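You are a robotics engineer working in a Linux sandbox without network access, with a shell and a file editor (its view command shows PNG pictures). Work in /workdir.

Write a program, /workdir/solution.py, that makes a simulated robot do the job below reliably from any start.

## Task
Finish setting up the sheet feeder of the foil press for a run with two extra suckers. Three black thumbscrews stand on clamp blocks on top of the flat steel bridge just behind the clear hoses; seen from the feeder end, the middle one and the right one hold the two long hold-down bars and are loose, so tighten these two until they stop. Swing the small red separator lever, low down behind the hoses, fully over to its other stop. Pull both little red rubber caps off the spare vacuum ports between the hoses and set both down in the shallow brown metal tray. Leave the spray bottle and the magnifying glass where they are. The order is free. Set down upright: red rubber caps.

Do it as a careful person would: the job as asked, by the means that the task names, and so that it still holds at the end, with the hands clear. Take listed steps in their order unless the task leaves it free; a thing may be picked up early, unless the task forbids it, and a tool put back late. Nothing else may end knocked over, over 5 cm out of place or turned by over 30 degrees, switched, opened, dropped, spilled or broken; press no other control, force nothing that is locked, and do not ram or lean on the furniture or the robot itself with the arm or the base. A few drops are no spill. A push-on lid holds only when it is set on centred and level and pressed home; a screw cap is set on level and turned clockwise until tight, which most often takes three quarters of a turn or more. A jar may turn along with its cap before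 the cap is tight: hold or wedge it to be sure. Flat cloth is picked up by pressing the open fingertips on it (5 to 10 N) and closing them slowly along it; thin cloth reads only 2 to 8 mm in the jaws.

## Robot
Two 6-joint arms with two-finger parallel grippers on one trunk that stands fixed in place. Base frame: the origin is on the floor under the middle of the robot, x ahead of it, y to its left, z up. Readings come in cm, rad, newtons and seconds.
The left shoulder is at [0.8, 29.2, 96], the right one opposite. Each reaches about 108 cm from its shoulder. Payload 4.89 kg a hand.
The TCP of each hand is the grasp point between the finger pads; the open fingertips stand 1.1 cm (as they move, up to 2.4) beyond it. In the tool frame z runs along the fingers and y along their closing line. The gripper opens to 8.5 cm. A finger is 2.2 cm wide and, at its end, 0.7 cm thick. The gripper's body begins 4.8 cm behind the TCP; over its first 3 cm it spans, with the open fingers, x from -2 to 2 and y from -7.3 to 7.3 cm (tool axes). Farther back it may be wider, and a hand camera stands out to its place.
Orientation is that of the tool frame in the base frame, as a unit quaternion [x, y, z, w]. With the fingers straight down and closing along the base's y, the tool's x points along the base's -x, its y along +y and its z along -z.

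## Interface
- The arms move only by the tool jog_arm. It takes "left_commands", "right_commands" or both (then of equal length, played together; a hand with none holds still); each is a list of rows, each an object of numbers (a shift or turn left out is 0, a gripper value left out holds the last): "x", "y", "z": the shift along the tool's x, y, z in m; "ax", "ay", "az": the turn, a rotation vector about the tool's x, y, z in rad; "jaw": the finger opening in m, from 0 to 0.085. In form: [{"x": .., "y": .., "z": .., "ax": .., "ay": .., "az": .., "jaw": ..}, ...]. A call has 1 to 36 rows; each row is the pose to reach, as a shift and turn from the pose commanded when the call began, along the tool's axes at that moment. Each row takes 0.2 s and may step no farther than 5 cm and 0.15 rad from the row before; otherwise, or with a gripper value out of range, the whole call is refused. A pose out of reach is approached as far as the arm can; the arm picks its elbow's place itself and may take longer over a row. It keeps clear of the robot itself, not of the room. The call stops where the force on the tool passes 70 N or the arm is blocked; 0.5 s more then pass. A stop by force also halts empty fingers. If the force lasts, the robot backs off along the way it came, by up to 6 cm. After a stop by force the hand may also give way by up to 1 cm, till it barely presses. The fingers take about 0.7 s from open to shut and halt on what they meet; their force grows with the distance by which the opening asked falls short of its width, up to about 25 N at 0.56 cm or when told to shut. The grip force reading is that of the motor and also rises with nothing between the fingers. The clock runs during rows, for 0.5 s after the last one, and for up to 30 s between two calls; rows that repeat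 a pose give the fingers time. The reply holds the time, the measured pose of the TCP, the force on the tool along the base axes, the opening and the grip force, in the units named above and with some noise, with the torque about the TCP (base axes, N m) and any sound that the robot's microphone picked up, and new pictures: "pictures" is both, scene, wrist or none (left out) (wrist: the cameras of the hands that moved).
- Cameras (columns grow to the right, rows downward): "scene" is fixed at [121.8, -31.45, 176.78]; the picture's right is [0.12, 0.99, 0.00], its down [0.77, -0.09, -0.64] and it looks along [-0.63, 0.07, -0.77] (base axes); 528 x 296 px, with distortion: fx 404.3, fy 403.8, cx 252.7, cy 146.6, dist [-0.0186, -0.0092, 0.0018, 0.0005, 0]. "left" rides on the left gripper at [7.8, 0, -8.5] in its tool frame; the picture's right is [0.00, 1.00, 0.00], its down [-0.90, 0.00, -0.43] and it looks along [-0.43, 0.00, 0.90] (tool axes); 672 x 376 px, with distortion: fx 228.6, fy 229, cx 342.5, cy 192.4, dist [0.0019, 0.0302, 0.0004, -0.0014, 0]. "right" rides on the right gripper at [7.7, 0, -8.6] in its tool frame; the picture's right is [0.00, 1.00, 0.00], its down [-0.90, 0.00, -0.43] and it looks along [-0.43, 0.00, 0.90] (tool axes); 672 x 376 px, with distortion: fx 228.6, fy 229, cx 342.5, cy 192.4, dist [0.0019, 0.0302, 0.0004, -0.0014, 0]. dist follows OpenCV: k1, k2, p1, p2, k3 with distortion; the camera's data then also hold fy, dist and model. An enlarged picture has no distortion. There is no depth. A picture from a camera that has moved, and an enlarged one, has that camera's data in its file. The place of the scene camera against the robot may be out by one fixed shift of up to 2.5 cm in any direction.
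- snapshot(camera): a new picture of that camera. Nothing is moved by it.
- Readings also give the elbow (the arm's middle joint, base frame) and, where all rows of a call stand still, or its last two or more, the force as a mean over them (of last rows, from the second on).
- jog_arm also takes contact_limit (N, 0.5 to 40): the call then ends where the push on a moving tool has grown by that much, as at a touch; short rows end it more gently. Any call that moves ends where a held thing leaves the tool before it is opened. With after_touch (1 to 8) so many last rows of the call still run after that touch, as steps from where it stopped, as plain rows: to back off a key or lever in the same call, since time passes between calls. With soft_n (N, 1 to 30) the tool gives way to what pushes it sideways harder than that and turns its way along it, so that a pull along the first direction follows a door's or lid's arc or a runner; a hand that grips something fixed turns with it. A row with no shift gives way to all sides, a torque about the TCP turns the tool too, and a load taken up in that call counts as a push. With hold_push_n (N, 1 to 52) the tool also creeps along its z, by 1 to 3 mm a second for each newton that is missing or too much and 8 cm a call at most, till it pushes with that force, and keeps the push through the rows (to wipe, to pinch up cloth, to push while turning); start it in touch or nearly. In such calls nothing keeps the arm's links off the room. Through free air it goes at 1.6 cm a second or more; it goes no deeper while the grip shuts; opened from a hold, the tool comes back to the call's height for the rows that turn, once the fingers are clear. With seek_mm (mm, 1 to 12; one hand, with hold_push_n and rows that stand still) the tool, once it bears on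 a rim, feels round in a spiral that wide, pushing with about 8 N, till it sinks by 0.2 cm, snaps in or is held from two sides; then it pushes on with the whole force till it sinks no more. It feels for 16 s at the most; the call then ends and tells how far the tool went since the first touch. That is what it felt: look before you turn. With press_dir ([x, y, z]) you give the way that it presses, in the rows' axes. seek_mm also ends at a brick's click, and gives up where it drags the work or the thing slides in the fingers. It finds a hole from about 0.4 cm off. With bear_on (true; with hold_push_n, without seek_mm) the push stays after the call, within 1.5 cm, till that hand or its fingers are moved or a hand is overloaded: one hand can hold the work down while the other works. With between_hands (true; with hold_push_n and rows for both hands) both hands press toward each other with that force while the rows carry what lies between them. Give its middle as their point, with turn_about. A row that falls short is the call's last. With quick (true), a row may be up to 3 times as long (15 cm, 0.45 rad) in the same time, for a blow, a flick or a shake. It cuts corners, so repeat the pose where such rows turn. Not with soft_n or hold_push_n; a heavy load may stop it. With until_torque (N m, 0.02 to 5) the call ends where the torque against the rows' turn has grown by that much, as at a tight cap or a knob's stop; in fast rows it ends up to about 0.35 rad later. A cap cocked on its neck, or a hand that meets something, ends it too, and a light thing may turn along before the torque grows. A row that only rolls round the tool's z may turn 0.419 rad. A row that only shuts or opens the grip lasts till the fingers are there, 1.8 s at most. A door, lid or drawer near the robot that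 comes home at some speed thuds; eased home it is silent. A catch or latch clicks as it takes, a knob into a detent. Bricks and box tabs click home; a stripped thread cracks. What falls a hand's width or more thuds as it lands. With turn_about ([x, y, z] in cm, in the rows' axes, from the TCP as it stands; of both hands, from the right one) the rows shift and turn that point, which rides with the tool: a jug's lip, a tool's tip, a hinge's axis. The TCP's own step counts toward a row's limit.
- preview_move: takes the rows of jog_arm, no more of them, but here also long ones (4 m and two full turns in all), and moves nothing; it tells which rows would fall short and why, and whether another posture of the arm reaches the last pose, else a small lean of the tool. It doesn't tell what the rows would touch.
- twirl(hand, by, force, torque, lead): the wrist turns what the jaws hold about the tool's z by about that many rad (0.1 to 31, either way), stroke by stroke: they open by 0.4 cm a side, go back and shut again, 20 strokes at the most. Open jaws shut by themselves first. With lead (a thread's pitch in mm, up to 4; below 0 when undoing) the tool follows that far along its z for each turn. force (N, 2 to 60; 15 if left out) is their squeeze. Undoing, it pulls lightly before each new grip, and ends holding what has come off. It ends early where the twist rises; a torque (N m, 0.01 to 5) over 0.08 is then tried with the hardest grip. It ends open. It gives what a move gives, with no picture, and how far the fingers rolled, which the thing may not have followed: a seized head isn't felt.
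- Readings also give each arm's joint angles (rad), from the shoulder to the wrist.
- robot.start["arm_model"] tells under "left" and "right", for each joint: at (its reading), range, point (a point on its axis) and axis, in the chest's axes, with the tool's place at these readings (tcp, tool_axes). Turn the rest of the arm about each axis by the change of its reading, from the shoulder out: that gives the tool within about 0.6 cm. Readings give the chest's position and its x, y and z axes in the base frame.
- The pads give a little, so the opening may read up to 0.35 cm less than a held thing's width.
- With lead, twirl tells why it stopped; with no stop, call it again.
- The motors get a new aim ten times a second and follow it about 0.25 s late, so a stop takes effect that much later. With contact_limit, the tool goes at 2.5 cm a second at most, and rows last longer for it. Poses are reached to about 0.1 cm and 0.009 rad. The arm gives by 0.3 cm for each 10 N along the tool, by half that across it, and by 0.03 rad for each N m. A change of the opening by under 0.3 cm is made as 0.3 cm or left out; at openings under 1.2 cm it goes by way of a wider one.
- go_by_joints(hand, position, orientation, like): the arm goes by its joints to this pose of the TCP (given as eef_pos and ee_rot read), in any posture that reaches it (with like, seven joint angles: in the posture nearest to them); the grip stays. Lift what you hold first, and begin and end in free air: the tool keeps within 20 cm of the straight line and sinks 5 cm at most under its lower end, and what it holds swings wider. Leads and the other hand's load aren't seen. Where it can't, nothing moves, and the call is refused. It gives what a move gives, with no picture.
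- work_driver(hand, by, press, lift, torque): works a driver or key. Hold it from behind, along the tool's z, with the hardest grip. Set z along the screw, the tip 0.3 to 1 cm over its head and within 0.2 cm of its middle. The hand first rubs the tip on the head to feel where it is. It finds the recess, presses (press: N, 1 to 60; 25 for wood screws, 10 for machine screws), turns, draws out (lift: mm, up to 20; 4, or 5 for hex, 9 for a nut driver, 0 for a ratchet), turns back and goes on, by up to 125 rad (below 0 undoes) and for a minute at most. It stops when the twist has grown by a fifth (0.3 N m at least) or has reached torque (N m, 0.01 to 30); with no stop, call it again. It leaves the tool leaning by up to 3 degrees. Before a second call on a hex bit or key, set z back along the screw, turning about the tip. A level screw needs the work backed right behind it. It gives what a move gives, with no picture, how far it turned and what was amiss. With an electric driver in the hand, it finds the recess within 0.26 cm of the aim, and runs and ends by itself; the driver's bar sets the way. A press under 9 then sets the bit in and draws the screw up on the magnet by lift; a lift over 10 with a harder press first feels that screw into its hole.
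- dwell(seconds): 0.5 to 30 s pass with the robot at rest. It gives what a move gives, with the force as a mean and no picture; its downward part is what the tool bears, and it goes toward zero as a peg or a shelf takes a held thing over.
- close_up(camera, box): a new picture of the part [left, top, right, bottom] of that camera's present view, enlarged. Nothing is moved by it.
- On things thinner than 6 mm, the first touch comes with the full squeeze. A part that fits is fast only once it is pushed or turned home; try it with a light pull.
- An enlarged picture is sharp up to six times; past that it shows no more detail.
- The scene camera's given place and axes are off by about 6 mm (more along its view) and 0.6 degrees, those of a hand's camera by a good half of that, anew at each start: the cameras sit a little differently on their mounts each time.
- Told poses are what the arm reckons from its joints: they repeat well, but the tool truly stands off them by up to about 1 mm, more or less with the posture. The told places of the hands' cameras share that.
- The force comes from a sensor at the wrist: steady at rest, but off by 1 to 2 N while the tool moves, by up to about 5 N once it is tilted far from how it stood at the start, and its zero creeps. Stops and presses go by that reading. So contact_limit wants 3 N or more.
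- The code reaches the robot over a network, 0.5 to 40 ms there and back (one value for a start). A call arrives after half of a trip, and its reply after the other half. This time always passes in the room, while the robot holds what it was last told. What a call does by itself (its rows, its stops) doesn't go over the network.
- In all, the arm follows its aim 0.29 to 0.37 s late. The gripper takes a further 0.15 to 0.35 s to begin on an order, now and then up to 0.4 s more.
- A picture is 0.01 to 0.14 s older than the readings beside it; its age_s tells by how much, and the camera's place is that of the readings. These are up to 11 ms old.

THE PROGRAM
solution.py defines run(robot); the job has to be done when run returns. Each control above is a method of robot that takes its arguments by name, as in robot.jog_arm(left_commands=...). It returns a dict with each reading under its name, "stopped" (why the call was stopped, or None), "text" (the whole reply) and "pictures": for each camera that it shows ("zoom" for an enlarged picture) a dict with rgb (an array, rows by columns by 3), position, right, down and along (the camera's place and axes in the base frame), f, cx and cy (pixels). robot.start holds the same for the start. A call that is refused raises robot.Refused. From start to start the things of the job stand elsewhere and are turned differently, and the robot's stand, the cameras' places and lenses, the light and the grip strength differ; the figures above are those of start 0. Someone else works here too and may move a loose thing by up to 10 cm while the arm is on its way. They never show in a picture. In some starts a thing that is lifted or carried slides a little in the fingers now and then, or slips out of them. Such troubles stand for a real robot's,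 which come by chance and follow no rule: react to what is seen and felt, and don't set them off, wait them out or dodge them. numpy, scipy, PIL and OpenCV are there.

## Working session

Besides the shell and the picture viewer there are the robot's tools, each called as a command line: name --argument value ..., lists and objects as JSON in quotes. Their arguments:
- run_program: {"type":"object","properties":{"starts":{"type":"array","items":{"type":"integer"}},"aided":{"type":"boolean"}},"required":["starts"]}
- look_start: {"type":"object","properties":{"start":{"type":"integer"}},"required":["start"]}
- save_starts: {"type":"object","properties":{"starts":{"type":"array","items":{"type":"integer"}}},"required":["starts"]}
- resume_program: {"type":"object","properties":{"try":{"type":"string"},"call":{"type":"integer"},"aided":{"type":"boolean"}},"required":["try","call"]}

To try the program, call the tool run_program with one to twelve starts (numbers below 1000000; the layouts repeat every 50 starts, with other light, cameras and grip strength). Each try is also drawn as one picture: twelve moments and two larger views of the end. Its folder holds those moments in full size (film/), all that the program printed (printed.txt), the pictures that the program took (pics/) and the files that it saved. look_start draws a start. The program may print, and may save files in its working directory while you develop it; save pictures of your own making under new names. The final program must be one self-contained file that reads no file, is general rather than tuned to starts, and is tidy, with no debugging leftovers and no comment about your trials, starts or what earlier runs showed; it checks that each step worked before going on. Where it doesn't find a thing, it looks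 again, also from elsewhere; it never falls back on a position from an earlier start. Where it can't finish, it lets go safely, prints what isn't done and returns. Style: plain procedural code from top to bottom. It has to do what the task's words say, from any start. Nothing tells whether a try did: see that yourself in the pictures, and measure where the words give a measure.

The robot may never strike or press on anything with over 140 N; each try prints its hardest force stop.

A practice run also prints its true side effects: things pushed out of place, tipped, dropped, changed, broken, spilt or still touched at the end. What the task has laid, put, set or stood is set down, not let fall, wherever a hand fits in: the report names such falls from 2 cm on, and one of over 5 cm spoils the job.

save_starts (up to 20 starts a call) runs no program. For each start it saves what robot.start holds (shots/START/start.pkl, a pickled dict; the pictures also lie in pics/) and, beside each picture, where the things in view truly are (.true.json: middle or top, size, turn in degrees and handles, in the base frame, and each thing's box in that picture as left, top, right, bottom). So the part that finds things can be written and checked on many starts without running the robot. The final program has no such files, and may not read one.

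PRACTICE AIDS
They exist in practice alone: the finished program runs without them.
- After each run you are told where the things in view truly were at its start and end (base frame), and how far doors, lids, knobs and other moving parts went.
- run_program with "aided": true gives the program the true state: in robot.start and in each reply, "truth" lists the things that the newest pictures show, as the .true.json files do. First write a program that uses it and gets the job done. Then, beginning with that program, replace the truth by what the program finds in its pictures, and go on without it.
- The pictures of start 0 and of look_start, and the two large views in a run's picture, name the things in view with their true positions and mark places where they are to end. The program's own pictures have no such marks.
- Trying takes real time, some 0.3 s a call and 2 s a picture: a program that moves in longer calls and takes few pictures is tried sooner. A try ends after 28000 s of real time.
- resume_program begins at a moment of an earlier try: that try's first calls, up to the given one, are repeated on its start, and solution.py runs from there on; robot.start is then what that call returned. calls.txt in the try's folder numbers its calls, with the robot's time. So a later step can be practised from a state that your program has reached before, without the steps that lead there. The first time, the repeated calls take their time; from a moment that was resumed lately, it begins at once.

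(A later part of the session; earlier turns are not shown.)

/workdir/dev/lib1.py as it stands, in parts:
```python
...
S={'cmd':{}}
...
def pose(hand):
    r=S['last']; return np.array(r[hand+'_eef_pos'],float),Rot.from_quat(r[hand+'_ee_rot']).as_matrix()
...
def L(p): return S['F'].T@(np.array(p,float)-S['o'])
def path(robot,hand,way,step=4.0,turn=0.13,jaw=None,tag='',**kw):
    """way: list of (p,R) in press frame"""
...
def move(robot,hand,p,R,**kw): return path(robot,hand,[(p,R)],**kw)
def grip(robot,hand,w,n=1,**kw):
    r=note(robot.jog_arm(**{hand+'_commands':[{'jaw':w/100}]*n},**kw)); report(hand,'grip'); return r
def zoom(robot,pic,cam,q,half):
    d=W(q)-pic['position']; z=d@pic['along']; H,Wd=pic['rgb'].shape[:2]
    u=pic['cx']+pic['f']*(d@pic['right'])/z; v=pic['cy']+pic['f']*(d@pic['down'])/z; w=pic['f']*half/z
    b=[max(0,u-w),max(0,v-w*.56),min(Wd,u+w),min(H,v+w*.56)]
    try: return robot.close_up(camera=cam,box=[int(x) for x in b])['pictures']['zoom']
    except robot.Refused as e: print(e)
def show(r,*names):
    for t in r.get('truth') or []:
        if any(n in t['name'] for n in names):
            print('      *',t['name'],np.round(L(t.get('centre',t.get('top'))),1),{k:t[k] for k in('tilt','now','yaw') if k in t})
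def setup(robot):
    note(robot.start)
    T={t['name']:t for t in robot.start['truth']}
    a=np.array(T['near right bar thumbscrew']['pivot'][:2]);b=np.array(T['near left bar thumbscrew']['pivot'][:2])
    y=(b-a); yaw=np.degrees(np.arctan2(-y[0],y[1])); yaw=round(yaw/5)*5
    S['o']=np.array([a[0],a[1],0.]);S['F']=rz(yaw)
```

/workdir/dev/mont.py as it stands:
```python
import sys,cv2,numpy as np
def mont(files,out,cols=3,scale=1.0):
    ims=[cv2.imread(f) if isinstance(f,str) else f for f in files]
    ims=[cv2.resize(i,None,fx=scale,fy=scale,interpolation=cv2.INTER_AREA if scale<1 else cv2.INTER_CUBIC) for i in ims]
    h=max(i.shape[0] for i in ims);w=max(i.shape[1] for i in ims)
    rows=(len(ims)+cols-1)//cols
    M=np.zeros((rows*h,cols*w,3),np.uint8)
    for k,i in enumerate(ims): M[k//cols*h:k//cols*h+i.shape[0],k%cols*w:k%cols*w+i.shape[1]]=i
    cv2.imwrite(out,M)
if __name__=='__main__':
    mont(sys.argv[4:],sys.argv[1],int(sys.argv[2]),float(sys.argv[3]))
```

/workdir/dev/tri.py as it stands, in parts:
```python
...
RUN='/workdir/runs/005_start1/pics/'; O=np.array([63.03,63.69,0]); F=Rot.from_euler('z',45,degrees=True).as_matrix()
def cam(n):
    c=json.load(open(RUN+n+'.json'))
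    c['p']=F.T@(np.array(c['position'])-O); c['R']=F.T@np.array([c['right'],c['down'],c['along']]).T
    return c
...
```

View /tmp/m.png

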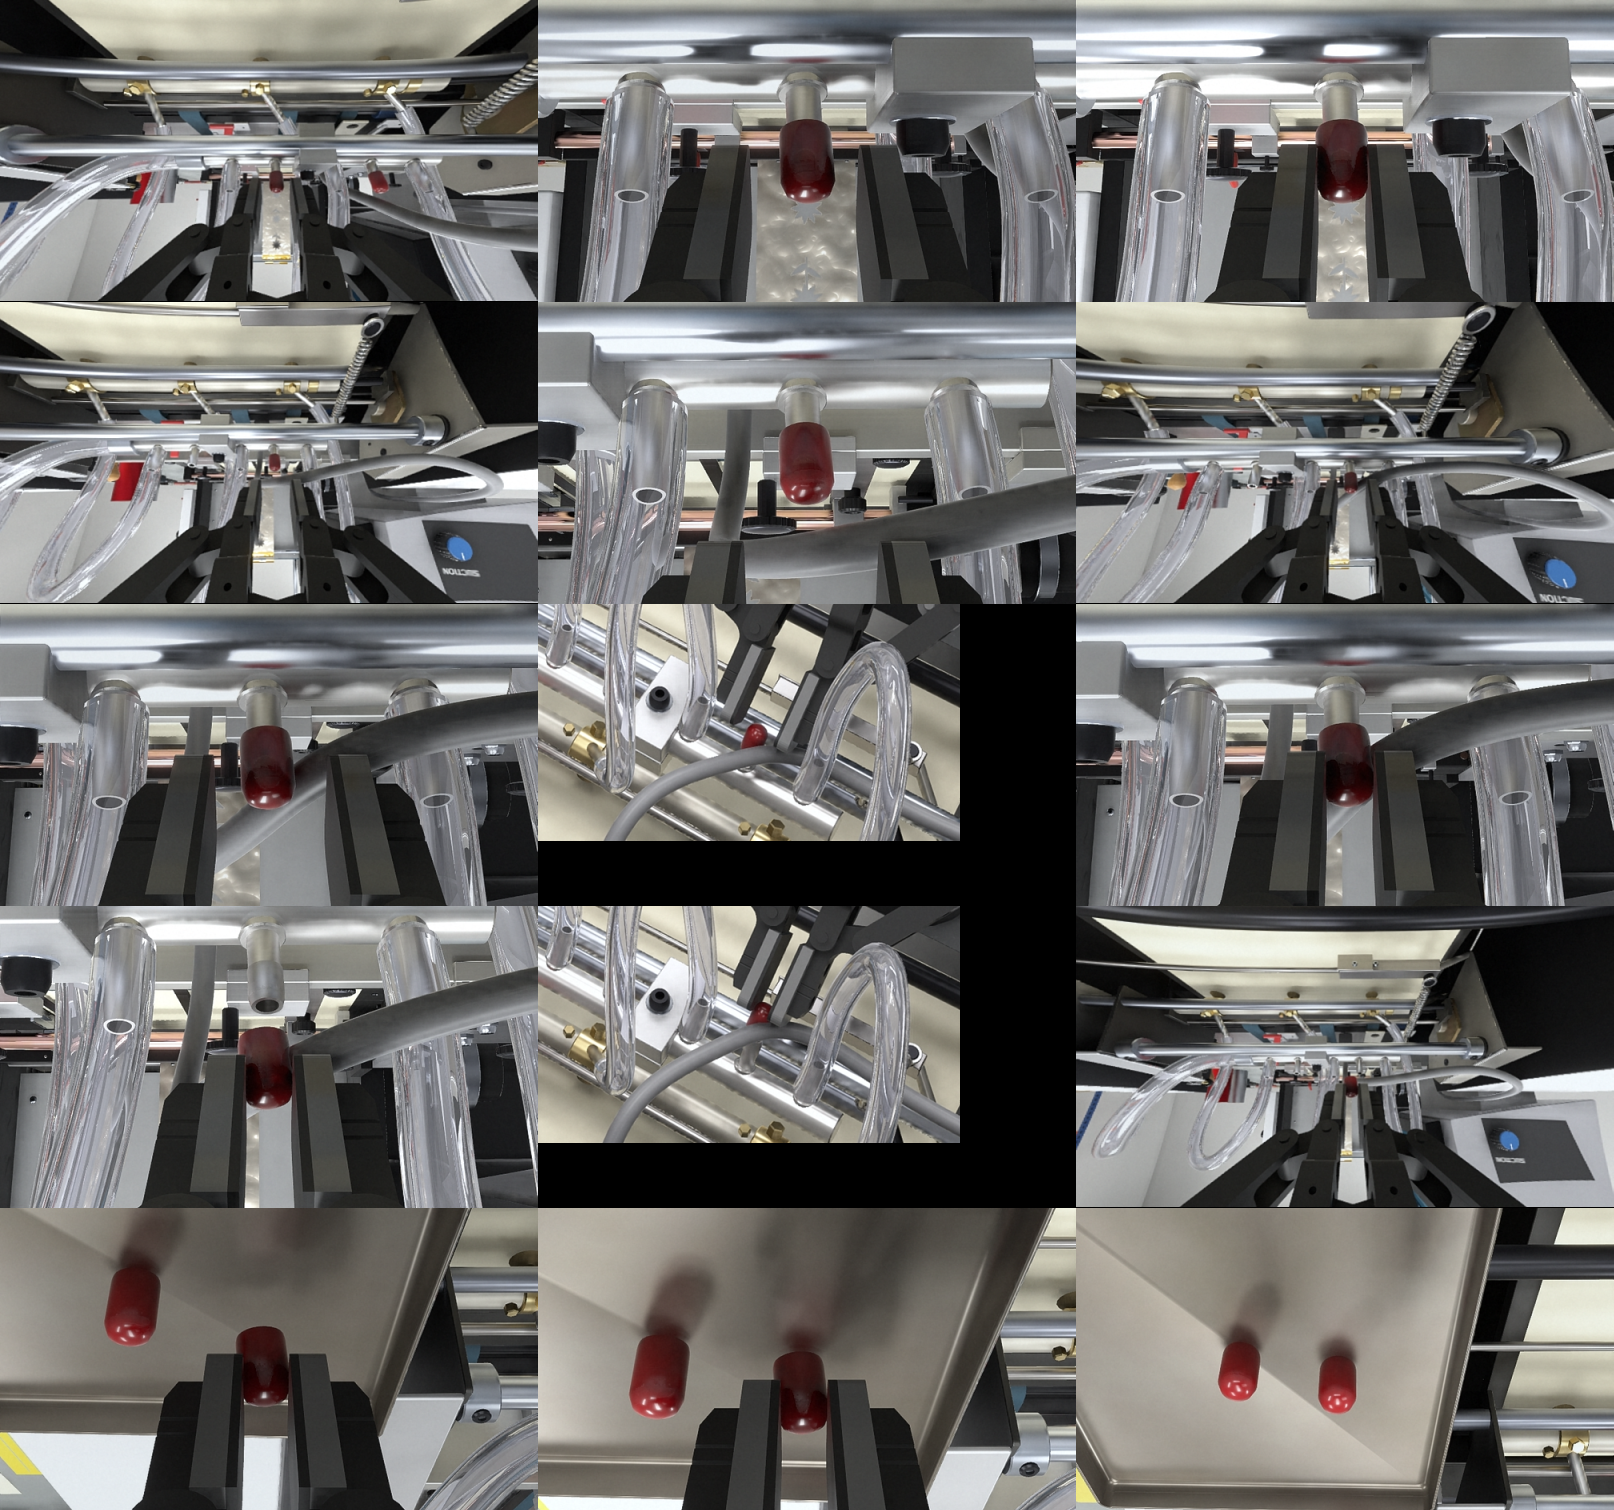

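```bash
cd /workdir; cat > dev/kin.py <<'E'
import numpy as np,pickle
from scipy.spatial.transform import Rotation as Rot
def rz(d): return Rot.from_euler('z',d,degrees=True).as_matrix()
def ry(d): return Rot.from_euler('y',d,degrees=True).as_matrix()
def rx(d): return Rot.from_euler('x',d,degrees=True).as_matrix()
DOWN=np.diag([-1.,1,-1])
J=[0,1,3,4,5,6]
def rod(a,t):
    K=np.array([[0,-a[2],a[1]],[a[2],0,-a[0]],[-a[1],a[0],0]]); return np.eye(3)+np.sin(t)*K+(1-np.cos(t))*K@K
class Arm:
    def __init__(s,st,h):
        m=st['arm_model'][h]; s.c=np.array(st['chest position'])
        s.at=np.array(m['at'])[J]; s.pt=np.array(m['point'])[J]+s.c; s.ax=np.array(m['axis'])[J]; s.ax/=np.linalg.norm(s.ax,axis=1)[:,None]
        s.rng=np.array(m['range'])[J]; s.tcp=np.array(m['tcp'])+s.c; s.T=np.array(m['tool_axes']).T
    def fk(s,q):
        R=np.eye(3);t=np.zeros(3);P=[];A=[]
        for i in range(6):
            P.append(R@s.pt[i]+t);A.append(R@s.ax[i]); Q=rod(s.ax[i],q[i]-s.at[i]); t=t+R@(s.pt[i]-Q@s.pt[i]); R=R@Q
        return R@s.tcp+t,R@s.T,np.array(P),np.array(A)
    def ik(s,p,R,q):
        q=q.copy()
        for it in range(100):
            x,Q,P,A=s.fk(q); e=np.r_[p-x,30*Rot.from_matrix(R@Q.T).as_rotvec()]
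            if np.linalg.norm(e)<0.02: break
            Jm=np.vstack([np.cross(A,x-P).T,30*A.T]); d=np.linalg.solve(Jm.T@Jm+1*np.eye(6),Jm.T@e); d*=min(1,.25/np.abs(d).max())
            q=np.clip(q+d,s.rng[:,0],s.rng[:,1])
        return q,np.linalg.norm(e)
STANDS={0:([89.6,-9.5],0),8:([89.6,-4.5],0),1:([63.03,63.69],45),4:([66.57,67.23],45),6:([70.1,63.69],45)}
def load(k):
    st=pickle.load(open(f'/workdir/shots/{k}/start.pkl','rb')); return st,np.r_[STANDS[k][0],0],rz(STANDS[k][1])
if __name__=='__main__':
    np.set_printoptions(precision=2,suppress=True,linewidth=200)
    for k in STANDS:
        st,o,F=load(k); a=Arm(st,'left'); print('== stand',k,'base',F.T@(a.pt[0]-o))
        def test(tag,p,R,q0=None):
            q,e=a.ik(o+F@np.array(p,float),F@R,a.at if q0 is None else q0); x,Q,P,A=a.fk(q); l=lambda v:F.T@(v-o)
            print(f'{tag:22s}err {e:5.2f} q',q,'elbow',l(P[2]).round(0),'w1',l(P[3]).round(0),'w2',l(P[4]).round(0)); return q
        for phi,psi in((30,0),(30,20),(40,20),(50,20),(50,0)):
            R=ry(-21)@rz(psi)@ry(-phi)@DOWN; test(f'capL {phi} {psi}',np.array([-15.6,11.9,98.2])-2*R[:,2],R)
        for phi in(30,45):
            R=rz(-65)@ry(-phi)@DOWN; test(f'tray {phi}',np.array([-30.6,-21.5,100.2])-2*R[:,2],R)
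        b=F.T@(a.pt[0]-o)
        for ky in (0,10.5):
          az=np.degrees(np.arctan2(ky-b[1],-b[0]))
          for th in ((0,) if k not in(0,8) else (15,20,25,30,35)):
            es=[]
            for d in(-40,-30,-20,0,20,30,40):
                R=rz(az+d)@ry(-th)@DOWN; q,e=a.ik(o+F@(np.array([0,ky,96.9])-1.8*R[:,2]),F@R,a.at); es.append(q[2] if e<.1 else -e)
            print('screw',ky,'az',round(az),'th',th,'elbow angle',np.array(es))
E
python3 dev/kin.py
```

```text
== stand 0 base [-83.6   51.48  96.  ]
capL 30 0             err  0.00 q [0.48 0.57 1.67 3.08 1.93 0.31] elbow [-63.  40. 132.] w1 [-36.  26. 107.] w2 [-42.  15. 107.]
capL 30 20            err  0.00 q [0.53 0.61 1.57 2.9  2.13 0.7 ] elbow [-63.  39. 131.] w1 [-35.  22. 108.] w2 [-42.  11. 108.]
capL 40 20            err  0.00 q [0.57 0.68 1.59 3.14 2.26 0.64] elbow [-61.  36. 129.] w1 [-36.  20. 104.] w2 [-43.  10. 104.]
capL 50 20            err  0.00 q [0.6  0.78 1.57 3.4  2.38 0.52] elbow [-59.  34. 126.] w1 [-36.  18.  98.] w2 [-43.   8.  98.]
capL 50 0             err  0.00 q [0.51 0.73 1.72 3.65 2.05 0.18] elbow [-59.  37. 128.] w1 [-37.  25.  97.] w2 [-44.  14.  97.]
tray 30               err  0.00 q [ 0.74  0.76  1.04  2.28  1.38 -0.35] elbow [-62.  31. 127.] w1 [-34.   6. 118.] w2 [-43.  -4. 118.]
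tray 45               err  0.02 q [ 0.71  0.71  1.29  2.74  1.27 -0.31] elbow [-63.  33. 128.] w1 [-36.  10. 112.] w2 [-44.   0. 112.]
screw 0 az -32 th 15 elbow angle [-30.14 -26.1  -23.16 -20.68 -23.04 -25.83 -29.56]
screw 0 az -32 th 20 elbow angle [-20.16 -10.56  -8.91  -2.93  -9.11  -9.79 -21.78]
screw 0 az -32 th 25 elbow angle [-8.14  0.23  0.37  0.45  0.36  0.21 -8.68]
screw 0 az -32 th 30 elbow angle [0.31 0.48 0.57 0.63 0.56 0.47 0.29]
screw 0 az -32 th 35 elbow angle [0.5  0.63 0.71 0.77 0.7  0.61 0.48]
screw 10.5 az -26 th 15 elbow angle [0.28 0.39 0.45 0.5  0.45 0.39 0.29]
screw 10.5 az -26 th 20 elbow angle [0.5  0.59 0.65 0.69 0.65 0.59 0.51]
screw 10.5 az -26 th 25 elbow angle [0.65 0.74 0.79 0.83 0.79 0.73 0.65]
screw 10.5 az -26 th 30 elbow angle [0.77 0.85 0.91 0.95 0.9  0.84 0.76]
screw 10.5 az -26 th 35 elbow angle [0.87 0.95 1.01 1.05 1.   0.94 0.85]
== stand 8 base [-83.6   46.5   96.01]
capL 30 0             err  0.00 q [0.4  0.52 1.77 3.14 1.88 0.26] elbow [-64.  38. 133.] w1 [-37.  26. 107.] w2 [-42.  14. 107.]
capL 30 20            err  0.01 q [0.46 0.55 1.67 2.98 2.08 0.64] elbow [-64.  36. 132.] w1 [-36.  22. 108.] w2 [-42.  11. 108.]
capL 40 20            err  0.02 q [0.5  0.63 1.7  3.23 2.21 0.58] elbow [-62.  34. 130.] w1 [-37.  20. 103.] w2 [-43.   9. 103.]
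capL 50 20            err  0.00 q [0.53 0.73 1.68 3.5  2.32 0.48] elbow [-59.  32. 128.] w1 [-37.  18.  98.] w2 [-43.   7.  98.]
capL 50 0             err  0.02 q [0.43 0.68 1.82 3.71 1.98 0.15] elbow [-59.  35. 129.] w1 [-38.  25.  97.] w2 [-44.  13.  97.]
tray 30               err  0.00 q [ 0.69  0.66  1.21  2.35  1.35 -0.4 ] elbow [-64.  30. 130.] w1 [-35.   6. 118.] w2 [-43.  -4. 118.]
tray 45               err  0.00 q [ 0.65  0.62  1.44  2.78  1.24 -0.36] elbow [-64.  31. 131.] w1 [-37.  10. 112.] w2 [-44.  -0. 112.]
screw 0 az -29 th 15 elbow angle [-14.37 -10.88  -5.98   0.06  -5.82 -10.64 -17.71]
screw 0 az -29 th 20 elbow angle [0.1  0.32 0.42 0.48 0.41 0.32 0.11]
screw 0 az -29 th 25 elbow angle [0.42 0.54 0.61 0.67 0.61 0.54 0.42]
screw 0 az -29 th 30 elbow angle [0.59 0.69 0.76 0.81 0.75 0.68 0.57]
screw 0 az -29 th 35 elbow angle [0.71 0.81 0.87 0.92 0.86 0.79 0.69]
screw 10.5 az -23 th 15 elbow angle [0.53 0.59 0.63 0.67 0.64 0.59 0.53]
screw 10.5 az -23 th 20 elbow angle [0.67 0.74 0.79 0.82 0.79 0.74 0.68]
screw 10.5 az -23 th 25 elbow angle [0.79 0.86 0.91 0.95 0.91 0.86 0.79]
screw 10.5 az -23 th 30 elbow angle [0.89 0.97 1.02 1.06 1.01 0.96 0.89]
screw 10.5 az -23 th 35 elbow angle [0.98 1.06 1.11 1.15 1.1  1.04 0.96]
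== stand 1 base [-55.68  25.    96.  ]
capL 30 0             err  0.00 q [-0.8  -0.29  2.73  3.32  1.56 -0.01] elbow [-68.  24. 137.] w1 [-42.  24. 107.] w2 [-42.  12. 107.]
capL 30 20            err  0.01 q [-0.6  -0.2   2.65  3.28  1.89  0.43] elbow [-64.  26. 138.] w1 [-39.  21. 108.] w2 [-42.   9. 108.]
capL 40 20            err  0.00 q [-0.52  0.01  2.7   3.69  2.02  0.42] elbow [-55.  24. 139.] w1 [-40.  20. 103.] w2 [-43.   8. 103.]
capL 50 20            err  0.00 q [-0.45  0.29  2.7   4.14  2.15  0.37] elbow [-45.  20. 137.] w1 [-39.  18.  98.] w2 [-43.   6.  98.]
capL 50 0             err  0.00 q [-0.81  0.31  2.86  4.41  1.55 -0.01] elbow [-43.  25. 136.] w1 [-44.  25.  97.] w2 [-44.  12.  97.]
tray 30               err  0.00 q [-0.07 -0.12  2.23  2.59  1.36 -0.37] elbow [-60.  28. 138.] w1 [-35.   6. 118.] w2 [-43.  -4. 118.]
tray 45               err  0.01 q [-0.14 -0.12  2.42  3.02  1.23 -0.36] elbow [-60.  28. 138.] w1 [-37.  10. 112.] w2 [-44.  -0. 112.]
screw 0 az -24 th 0 elbow angle [1.62 1.62 1.62 1.62 1.62 1.62 1.62]
screw 10.5 az -15 th 0 elbow angle [1.72 1.72 1.72 1.72 1.72 1.72 1.72]
== stand 4 base [-60.66  24.99  95.98]
capL 30 0             err  0.00 q [-0.8  -0.13  2.62  3.38  1.56 -0.01] elbow [-66.  24. 138.] w1 [-42.  25. 107.] w2 [-42.  12. 107.]
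capL 30 20            err  0.02 q [-0.63 -0.07  2.55  3.32  1.86  0.41] elbow [-64.  25. 138.] w1 [-40.  21. 108.] w2 [-42.   8. 108.]
capL 40 20            err  0.00 q [-0.57  0.1   2.6   3.69  1.98  0.39] elbow [-57.  23. 138.] w1 [-40.  20. 103.] w2 [-43.   7. 103.]
capL 50 20            err  0.00 q [-0.51  0.33  2.6   4.09  2.09  0.34] elbow [-48.  21. 136.] w1 [-40.  18.  98.] w2 [-43.   6.  98.]
capL 50 0             err  0.00 q [-0.8   0.32  2.73  4.29  1.56 -0.  ] elbow [-47.  24. 136.] w1 [-44.  25.  97.] w2 [-44.  12.  97.]
tray 30               err  0.02 q [-0.15 -0.06  2.16  2.58  1.33 -0.44] elbow [-63.  26. 138.] w1 [-36.   6. 118.] w2 [-43.  -4. 118.]
tray 45               err  0.00 q [-0.23 -0.05  2.35  3.    1.18 -0.43] elbow [-63.  26. 138.] w1 [-38.  10. 112.] w2 [-45.  -1. 112.]
screw 0 az -22 th 0 elbow angle [1.47 1.47 1.47 1.47 1.47 1.47 1.47]
screw 10.5 az -13 th 0 elbow angle [1.58 1.58 1.58 1.58 1.58 1.58 1.58]
== stand 6 base [-60.66  29.99  96.  ]
capL 30 0             err  0.01 q [-0.61 -0.05  2.55  3.39  1.71  0.11] elbow [-63.  30. 138.] w1 [-40.  26. 107.] w2 [-42.  13. 107.]
capL 30 20            err  0.00 q [-0.46 -0.    2.47  3.27  1.98  0.53] elbow [-61.  29. 138.] w1 [-38.  22. 108.] w2 [-42.  10. 108.]
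capL 40 20            err  0.01 q [-0.4   0.16  2.51  3.61  2.12  0.5 ] elbow [-55.  27. 138.] w1 [-38.  20. 103.] w2 [-43.   8. 103.]
capL 50 20            err  0.00 q [-0.34  0.36  2.51  3.98  2.24  0.42] elbow [-48.  23. 136.] w1 [-38.  18.  98.] w2 [-43.   7.  98.]
capL 50 0             err  0.00 q [-0.57  0.34  2.64  4.22  1.77  0.07] elbow [-47.  26. 136.] w1 [-41.  25.  97.] w2 [-44.  13.  97.]
tray 30               err  0.00 q [-0.06  0.05  2.06  2.6   1.37 -0.36] elbow [-59.  28. 138.] w1 [-34.   6. 118.] w2 [-43.  -4. 118.]
tray 45               err  0.00 q [-0.12  0.06  2.25  3.04  1.25 -0.34] elbow [-59.  28. 138.] w1 [-36.  10. 112.] w2 [-44.  -0. 112.]
screw 0 az -26 th 0 elbow angle [1.4 1.4 1.4 1.4 1.4 1.4 1.4]
screw 10.5 az -18 th 0 elbow angle [1.54 1.54 1.54 1.54 1.54 1.54 1.54]
```

```bash
cd /workdir; cat > dev/model.py <<'E'
import numpy as np
HOSES={
'M':[(-14.7,8.9,97),(-15.7,8.9,100.6),(-16.3,8.2,104),(-16.3,7.3,107.3),(-14.6,6.6,109.3),(-12.6,6.3,108),(-11.2,6.7,103.5),(-11.2,7.1,99.4),(-12,6.5,94.5)],
'L':[(-15,15.3,97),(-16.4,14.9,101),(-16.6,15.7,106),(-14.6,17.2,108.1),(-12.4,18.5,105.8),(-11.7,19,101.4),(-11.5,18.4,96.7),(-12,16.5,93.5)],
'R':[(-14.7,1.3,97),(-15.9,1.3,102.4),(-15.6,-0.5,105.7),(-14.2,-3.6,106.8),(-12.7,-6.8,104.9),(-11.9,-7,101.7),(-11.8,-5.6,97),(-12.3,-4.2,94)],
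'V':[(-14.5,-2.4,96),(-14.3,-7,97.5),(-13,-12,103),(-10.5,-17,105.8),(-7,-21,104.5),(-4.7,-22.6,97.7)],
'C':[(-4.8,9.8,93.3),(-6.9,10.3,96.1),(-11.3,10.6,98.4),(-14.05,11.3,99.35),(-16.1,12.2,100.05),(-17.8,13.2,100.5),(-19,14.5,100.6),(-19.6,16.5,100.5),(-18.5,22,100.3),(-14,29,100.2),(-7.2,33.8,100.1)]}
E
cat > dev/over.py <<'E'
from tri import *
from model import *
from mont import mont
def proj(c,P):
    X=(np.array(P,float)-c['p'])@c['R']; K=np.array([[c['f'],0,c['cx']],[0,c.get('fy',c['f']),c['cy']],[0,0,1]])
    return cv2.projectPoints(X,np.zeros(3),np.zeros(3),K,np.array(c.get('dist',[0]*5),float))[0][:,0]
ims=[]
for n,box in (('007_left',(20,60,600,280)),('004_left',(60,140,640,360)),('020_left',(240,0,560,300)),('024_left',(120,60,600,330)),('031_left',(120,20,480,340)),('040_left',(100,130,660,376))):
    c=cam(n); im=cv2.imread(RUN+n+'.png'); s=780/(box[2]-box[0]); s=min(s,480/(box[3]-box[1]))
    im=cv2.resize(im[box[1]:box[3],box[0]:box[2]],None,fx=s,fy=s,interpolation=cv2.INTER_CUBIC)
    for k,H in HOSES.items():
        uv=((proj(c,H)-box[:2]+.5)*s).astype(np.int32); cv2.polylines(im,[uv],False,{'M':(0,255,0),'L':(255,0,0),'R':(0,0,255),'V':(0,255,255),'C':(255,0,255)}[k],1)
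        for q in uv: cv2.circle(im,tuple(map(int,q)),2,(0,0,0),-1)
    ims.append(im)
mont(ims,'/tmp/m.png',2)
E
cd dev; python3 over.py
```

```text
(no output)
```

View /tmp/m.png

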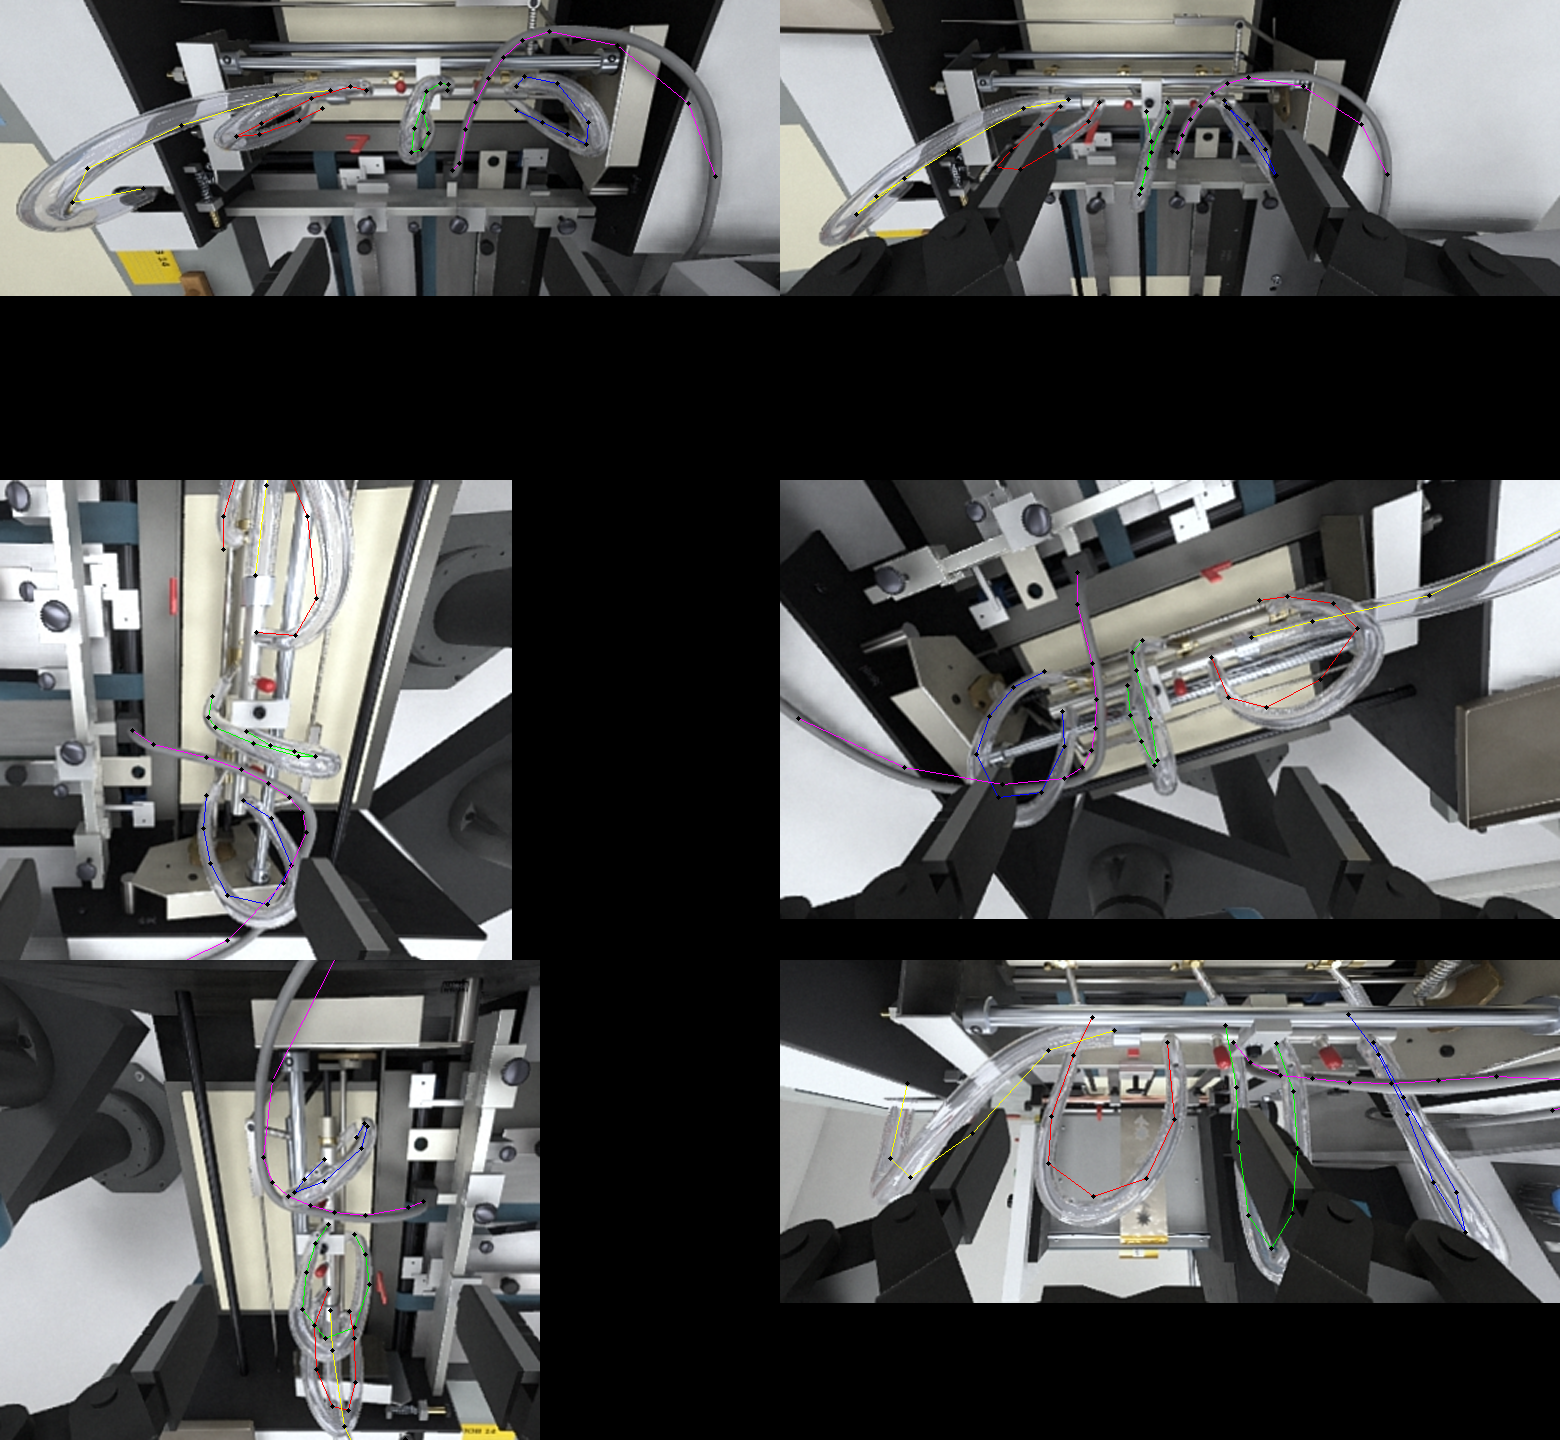

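```bash
cd /workdir; python3 - <<'E'
import re
s=open('dev/model.py').read()
s=s.replace("(-16.3,7.3,107.3),(-14.6,6.6,109.3),(-12.6,6.3,108)","(-16.4,7.3,107.6),(-14.6,6.4,110),(-12.4,6.0,108.4)").replace("(-16.6,15.7,106),(-14.6,17.2,108.1),(-12.4,18.5,105.8)","(-16.7,15.7,106.4),(-14.6,17.3,108.8),(-12.3,18.8,106.4)").replace("(-15.6,-0.5,105.7),(-14.2,-3.6,106.8),(-12.7,-6.8,104.9)","(-15.8,-0.3,106.2),(-14.3,-3.7,107.5),(-12.7,-7.1,105.3)").replace("(-13,-12,103),(-10.5,-17,105.8),(-7,-21,104.5)","(-13.4,-12.6,102.4),(-10.5,-18,106.5),(-6.7,-22,105)").replace("(-18.5,22,100.3),(-14,29,100.2)","(-19.3,22,100.3),(-15.2,29.5,100.2)")
open('dev/model.py','w').write(s)
E
cat > dev/e4.py <<'E'
def run(robot):
    setup(robot); h='left'; sc=robot.start['pictures']['scene']
    p,R=pose('right'); move(robot,'right',L(p)+[0,0,15],R); move(robot,'right',L([32,-42,138]),R)
    for yaw in (0,90):
        move(robot,h,[-30,10,112],rz(yaw)@DOWN,jaw=1.8); zoom(robot,sc,'scene',[-30,10,120],22)
    for ky,th,az in ((10.5,18,-23),(0,26,-29)):
        k=np.array([0,ky,97.15])
        def P(a,up=0):
            R=rz(a)@ry(-th)@DOWN@rz(180); return k-1.6*R[:,2]+[0,0,up],R
        if ky: path(robot,h,[([-25,10,120],rz(100)@DOWN),([-20,10,120],P(az-5)[1])])
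        path(robot,h,[P(az-5,17 if ky else 4),P(az-5,4)],jaw=3.2,tag='pre',pictures='wrist'); print(S['last']['left_joint angles'])
        for stroke in range(3):
            r=move(robot,h,*P(az-5),step=1,tag='at',pictures='wrist' if stroke==0 else 'none',contact_limit=8)
            if stroke==0: pic=r['pictures'][h]; zoom(robot,pic,h,k,5); zoom(robot,sc,'scene',k+[0,0,8],25)
            grip(robot,h,0,n=3)
            for a in (10,15,20,25,30,35,40):
                r=move(robot,h,*P(az-5-a+5),turn=0.03,tag=f'a{a}',pictures='wrist' if a in(20,40) else 'none'); show(r,'left bar' if ky else 'right bar')
                if abs(r['left_torque'][2])>0.6: break
            grip(robot,h,3.2)
            path(robot,h,[P(az-40+b) for b in range(5,36,5)],tag='back')
        move(robot,h,*P(az-5,4))
E
cat dev/lib1.py dev/e4.py > solution.py
```

```text
(no output)
```

run_program --starts '[10]' --aided true

```text
start 10: the program ran to its end; ended at 115 s after 77 calls; force stops 0; side effects: none; picture: runs/007_start10/film.png
truly, at the start (base frame, cm): near left bar thumbscrew middle [89.6, 6.0, 96.8], turned to 60.0 degrees (shut 0.0, open 120.0); red separator lever middle [81.0, -5.5, 92.6], turned to 0.0 degrees (shut 0.0, open 40.0); near right bar thumbscrew middle [89.6, -4.5, 96.9], turned to 60.0 degrees (shut 0.0, open 120.0); right red port cap middle [74.0, 0.2, 98.2], turned -91.0 degrees; shallow parts tray top [59.0, -26.0, 99.4], turned -90.0 degrees; left red port cap middle [74.0, 7.4, 98.2], turned -91.0 degrees; spray bottle middle [42.4, -33.8, 101.5], turned -126.0 degrees; magnifying glass middle [44.0, -57.0, 88.9], turned -85.0 degrees; spray bottle trigger middle [44.6, -30.9, 110.5], turned to -0.0 degrees (shut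 0.0, open 20.0); shallow parts tray middle [59.0, -26.0, 99.7], turned -90.0 degrees; right sucker hose middle [75.6, -7.9, 101.6]; main vacuum hose middle [78.9, -19.5, 101.3]; left sucker hose middle [75.7, 12.6, 101.2]; middle sucker hose middle [75.7, 2.7, 102.2]; air blast knob middle [80.0, -32.9, 94.2], turned to 0.0 degrees (shut -120.0, open 120.0); ruler middle [68.0, -40.0, 88.1], turned -1.0 degrees
truly, at the end (base frame, cm): near left bar thumbscrew middle [89.6, 5.9, 96.8], turned to 0.0 degrees (shut 0.0, open 120.0); red separator lever middle [81.0, -5.5, 92.6], turned to 0.0 degrees (shut 0.0, open 40.0); near right bar thumbscrew middle [89.6, -4.5, 96.9], turned to 0.0 degrees (shut 0.0, open 120.0); shallow parts tray top [59.0, -26.0, 99.4], turned -90.0 degrees; left red port cap middle [74.0, 7.4, 98.2], turned -91.0 degrees; spray bottle middle [42.4, -33.8, 101.5], turned -126.0 degrees; magnifying glass middle [44.0, -57.0, 88.9], turned -85.0 degrees; middle strap thumbscrew middle [92.0, 0.5, 93.8], turned to 0.0 degrees (shut 0.0, open 120.0); bar height thumbscrew middle [92.6, -6.3, 92.8], turned to 0.0 degrees (shut 0.0, open 120.0); right strap thumbscrew middle [92.0, -12.0, 94.0], turned to 0.0 degrees (shut 0.0, open 120.0); right sucker hose middle [75.6, -7.9, 101.6]; middle sucker hose middle [75.7, 2.7, 102.2]; near right pressure knob middle [97.5, -7.0, 90.7], turned to 0.0 degrees (shut 0.0, open 120.0); sheet gap knob middle [89.0, -21.2, 97.3], turned to 0.0 degrees (shut 0.0, open 180.0); left strap thumbscrew middle [92.0, 10.9, 94.0], turned to 0.0 degrees (shut 0.0, open 120.0); main vacuum hose middle [78.9, -19.5, 101.3]
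truly, parts that move: near left bar thumbscrew turns from 0 (shut) to 120 (open) degrees: 60 at the start, 0 to 60 on the way, 0 at the end; red separator lever turns from 0 (shut) to 40 (open) degrees: 0 at the start, 0 to 0 on the way, 0 at the end; near right bar thumbscrew turns from 0 (shut) to 120 (open) degrees: 60 at the start, -0 to 60.2 on the way, 0 at the end; spray bottle trigger turns from 0 (shut) to 20 (open) degrees: -0 at the start, -0 to -0 on the way, -0 at the end; air blast knob turns from -120 (shut) to 120 (open) degrees: 0 at the start, 0 to 0 on the way, 0 at the end; pile table slides from 0 (shut) to -100 (open) mm: -0 at the start, -0 to -0 on the way, -0 at the end; sucker carriage slides from 0 (shut) to 50 (open) mm: -0 at the start, -0 to -0 on the way, -0 at the end; sucker bar slides from 0 (shut) to 8 (open) mm: -0.2 at the start, -0.2 to -0.2 on the way, -0.2 at the end
0.002 0.01 ] F [ 0.3  4.7 -0.6] T [ 0.   -0.3   0.13] w 2.2 36.5 
      * near right bar thumbscrew [ 0.   0.  96.9] {'now': 10.7}
a25     t95.4 at [-0.42  0.66 98.68] err [-0.01  0.09  0.09] [ 0.001 -0.001  0.004] F [ 1.8  4.6 -0.8] T [-0.04 -0.17  0.1 ] w 2.2 36.8 
      * near right bar thumbscrew [ 0.   0.  96.9] {'now': 5.3}
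a30     t96.7 at [-0.37  0.7  98.68] err [-0.01  0.1   0.09] [ 0.004 -0.002  0.008] F [ 2.1  5.1 -1.2] T [-0.05 -0.19  0.09] w 2.2 36.9 
      * near right bar thumbscrew [ 0.   0.  96.9] {'now': 0.6}
a35     t98.0 at [-0.28  0.7  98.66] err [0.03 0.07 0.07] [-0.001 -0.     0.015] F [ 2.3  1.4 -1.3] T [ 0.01 -0.24  0.43] w 2.16 37.0 
      * near right bar thumbscrew [ 0.   0.  96.9] {'now': -0.0}
a40     t99.3 at [-0.23  0.75 98.66] err [0.02 0.1  0.07] [0.003 0.001 0.016] F [ 0.   4.3 -1.6] T [ 0.09 -0.37  0.39] w 2.16 36.9 
      * near right bar thumbscrew [ 0.   0.  96.9] {'now': -0.0}
grip    t101.0 at [-0.23  0.77 98.65] err [0.02 0.12 0.06] [0.003 0.001 0.016] F [-2.3 -0.9 -1.5] T [ 0.01 -0.28  0.1 ] w 3.2 0.2 
back    t103.1 at [-0.73  0.29 98.64] err [-0.15 -0.1   0.05] [-0.002  0.    -0.003] F [-1.9 -0.3 -0.4] T [ 0.   -0.24  0.04] w 3.2 0.0 
at      t104.0 at [-0.74  0.3  98.65] err [-0.16 -0.09  0.06] [-0.002  0.    -0.003] F [-1.7 -0.2 -0.7] T [-0.02 -0.22  0.04] w 3.2 0.1 
grip    t105.7 at [-0.63  0.5  98.66] err [-0.05  0.11  0.07] [-0.001  0.001  0.006] F [ 1.1  3.4 -1.2] T [ 0.08 -0.31  0.05] w 2.16 37.2 
a10     t107.0 at [-0.6   0.56 98.67] err [-0.05  0.12  0.08] [ 0.005 -0.001  0.008] F [-1.4  4.6 -1.4] T [ 0.07 -0.25  0.36] w 2.16 37.5 
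      * near right bar thumbscrew [ 0.   0.  96.9] {'now': -0.0}
a15     t108.3 at [-0.58  0.62 98.65] err [-0.08  0.13  0.06] [ 0.003 -0.003  0.014] F [ 1.4  5.5 -0.8] T [ 0.1  -0.18  0.29] w 2.12 36.8 
      * near right bar thumbscrew [ 0.   0.  96.9] {'now': -0.0}
a20     t109.6 at [-0.54  0.68 98.68] err [-0.08  0.15  0.09] [ 0.006 -0.001  0.024] F [-0.2  4.8 -0.9] T [ 0.04 -0.26  0.69] w 2.12 36.1 
      * near right bar thumbscrew [ 0.   0.  96.9] {'now': -0.0}
grip    t111.3 at [-0.54  0.69 98.69] err [-0.08  0.16  0.1 ] [ 0.005 -0.003  0.025] F [-1.8 -0.5 -1. ] T [-0.01 -0.23  0.05] w 3.2 0.0 
back    t113.8 at [-0.72  0.3  98.67] err [-0.14 -0.09  0.08] [-0.004 -0.005  0.001] F [-1.2 -0.7 -1.6] T [ 0.   -0.2   0.04] w 3.2 0.0 
        t114.7 at [ -0.79   0.26 102.6 ] err [-0.21 -0.13  0.01] [-0.003 -0.005  0.001] F [-1.4  0.  -1.2] T [-0.07 -0.22  0.01] w 3.2 0.1
```

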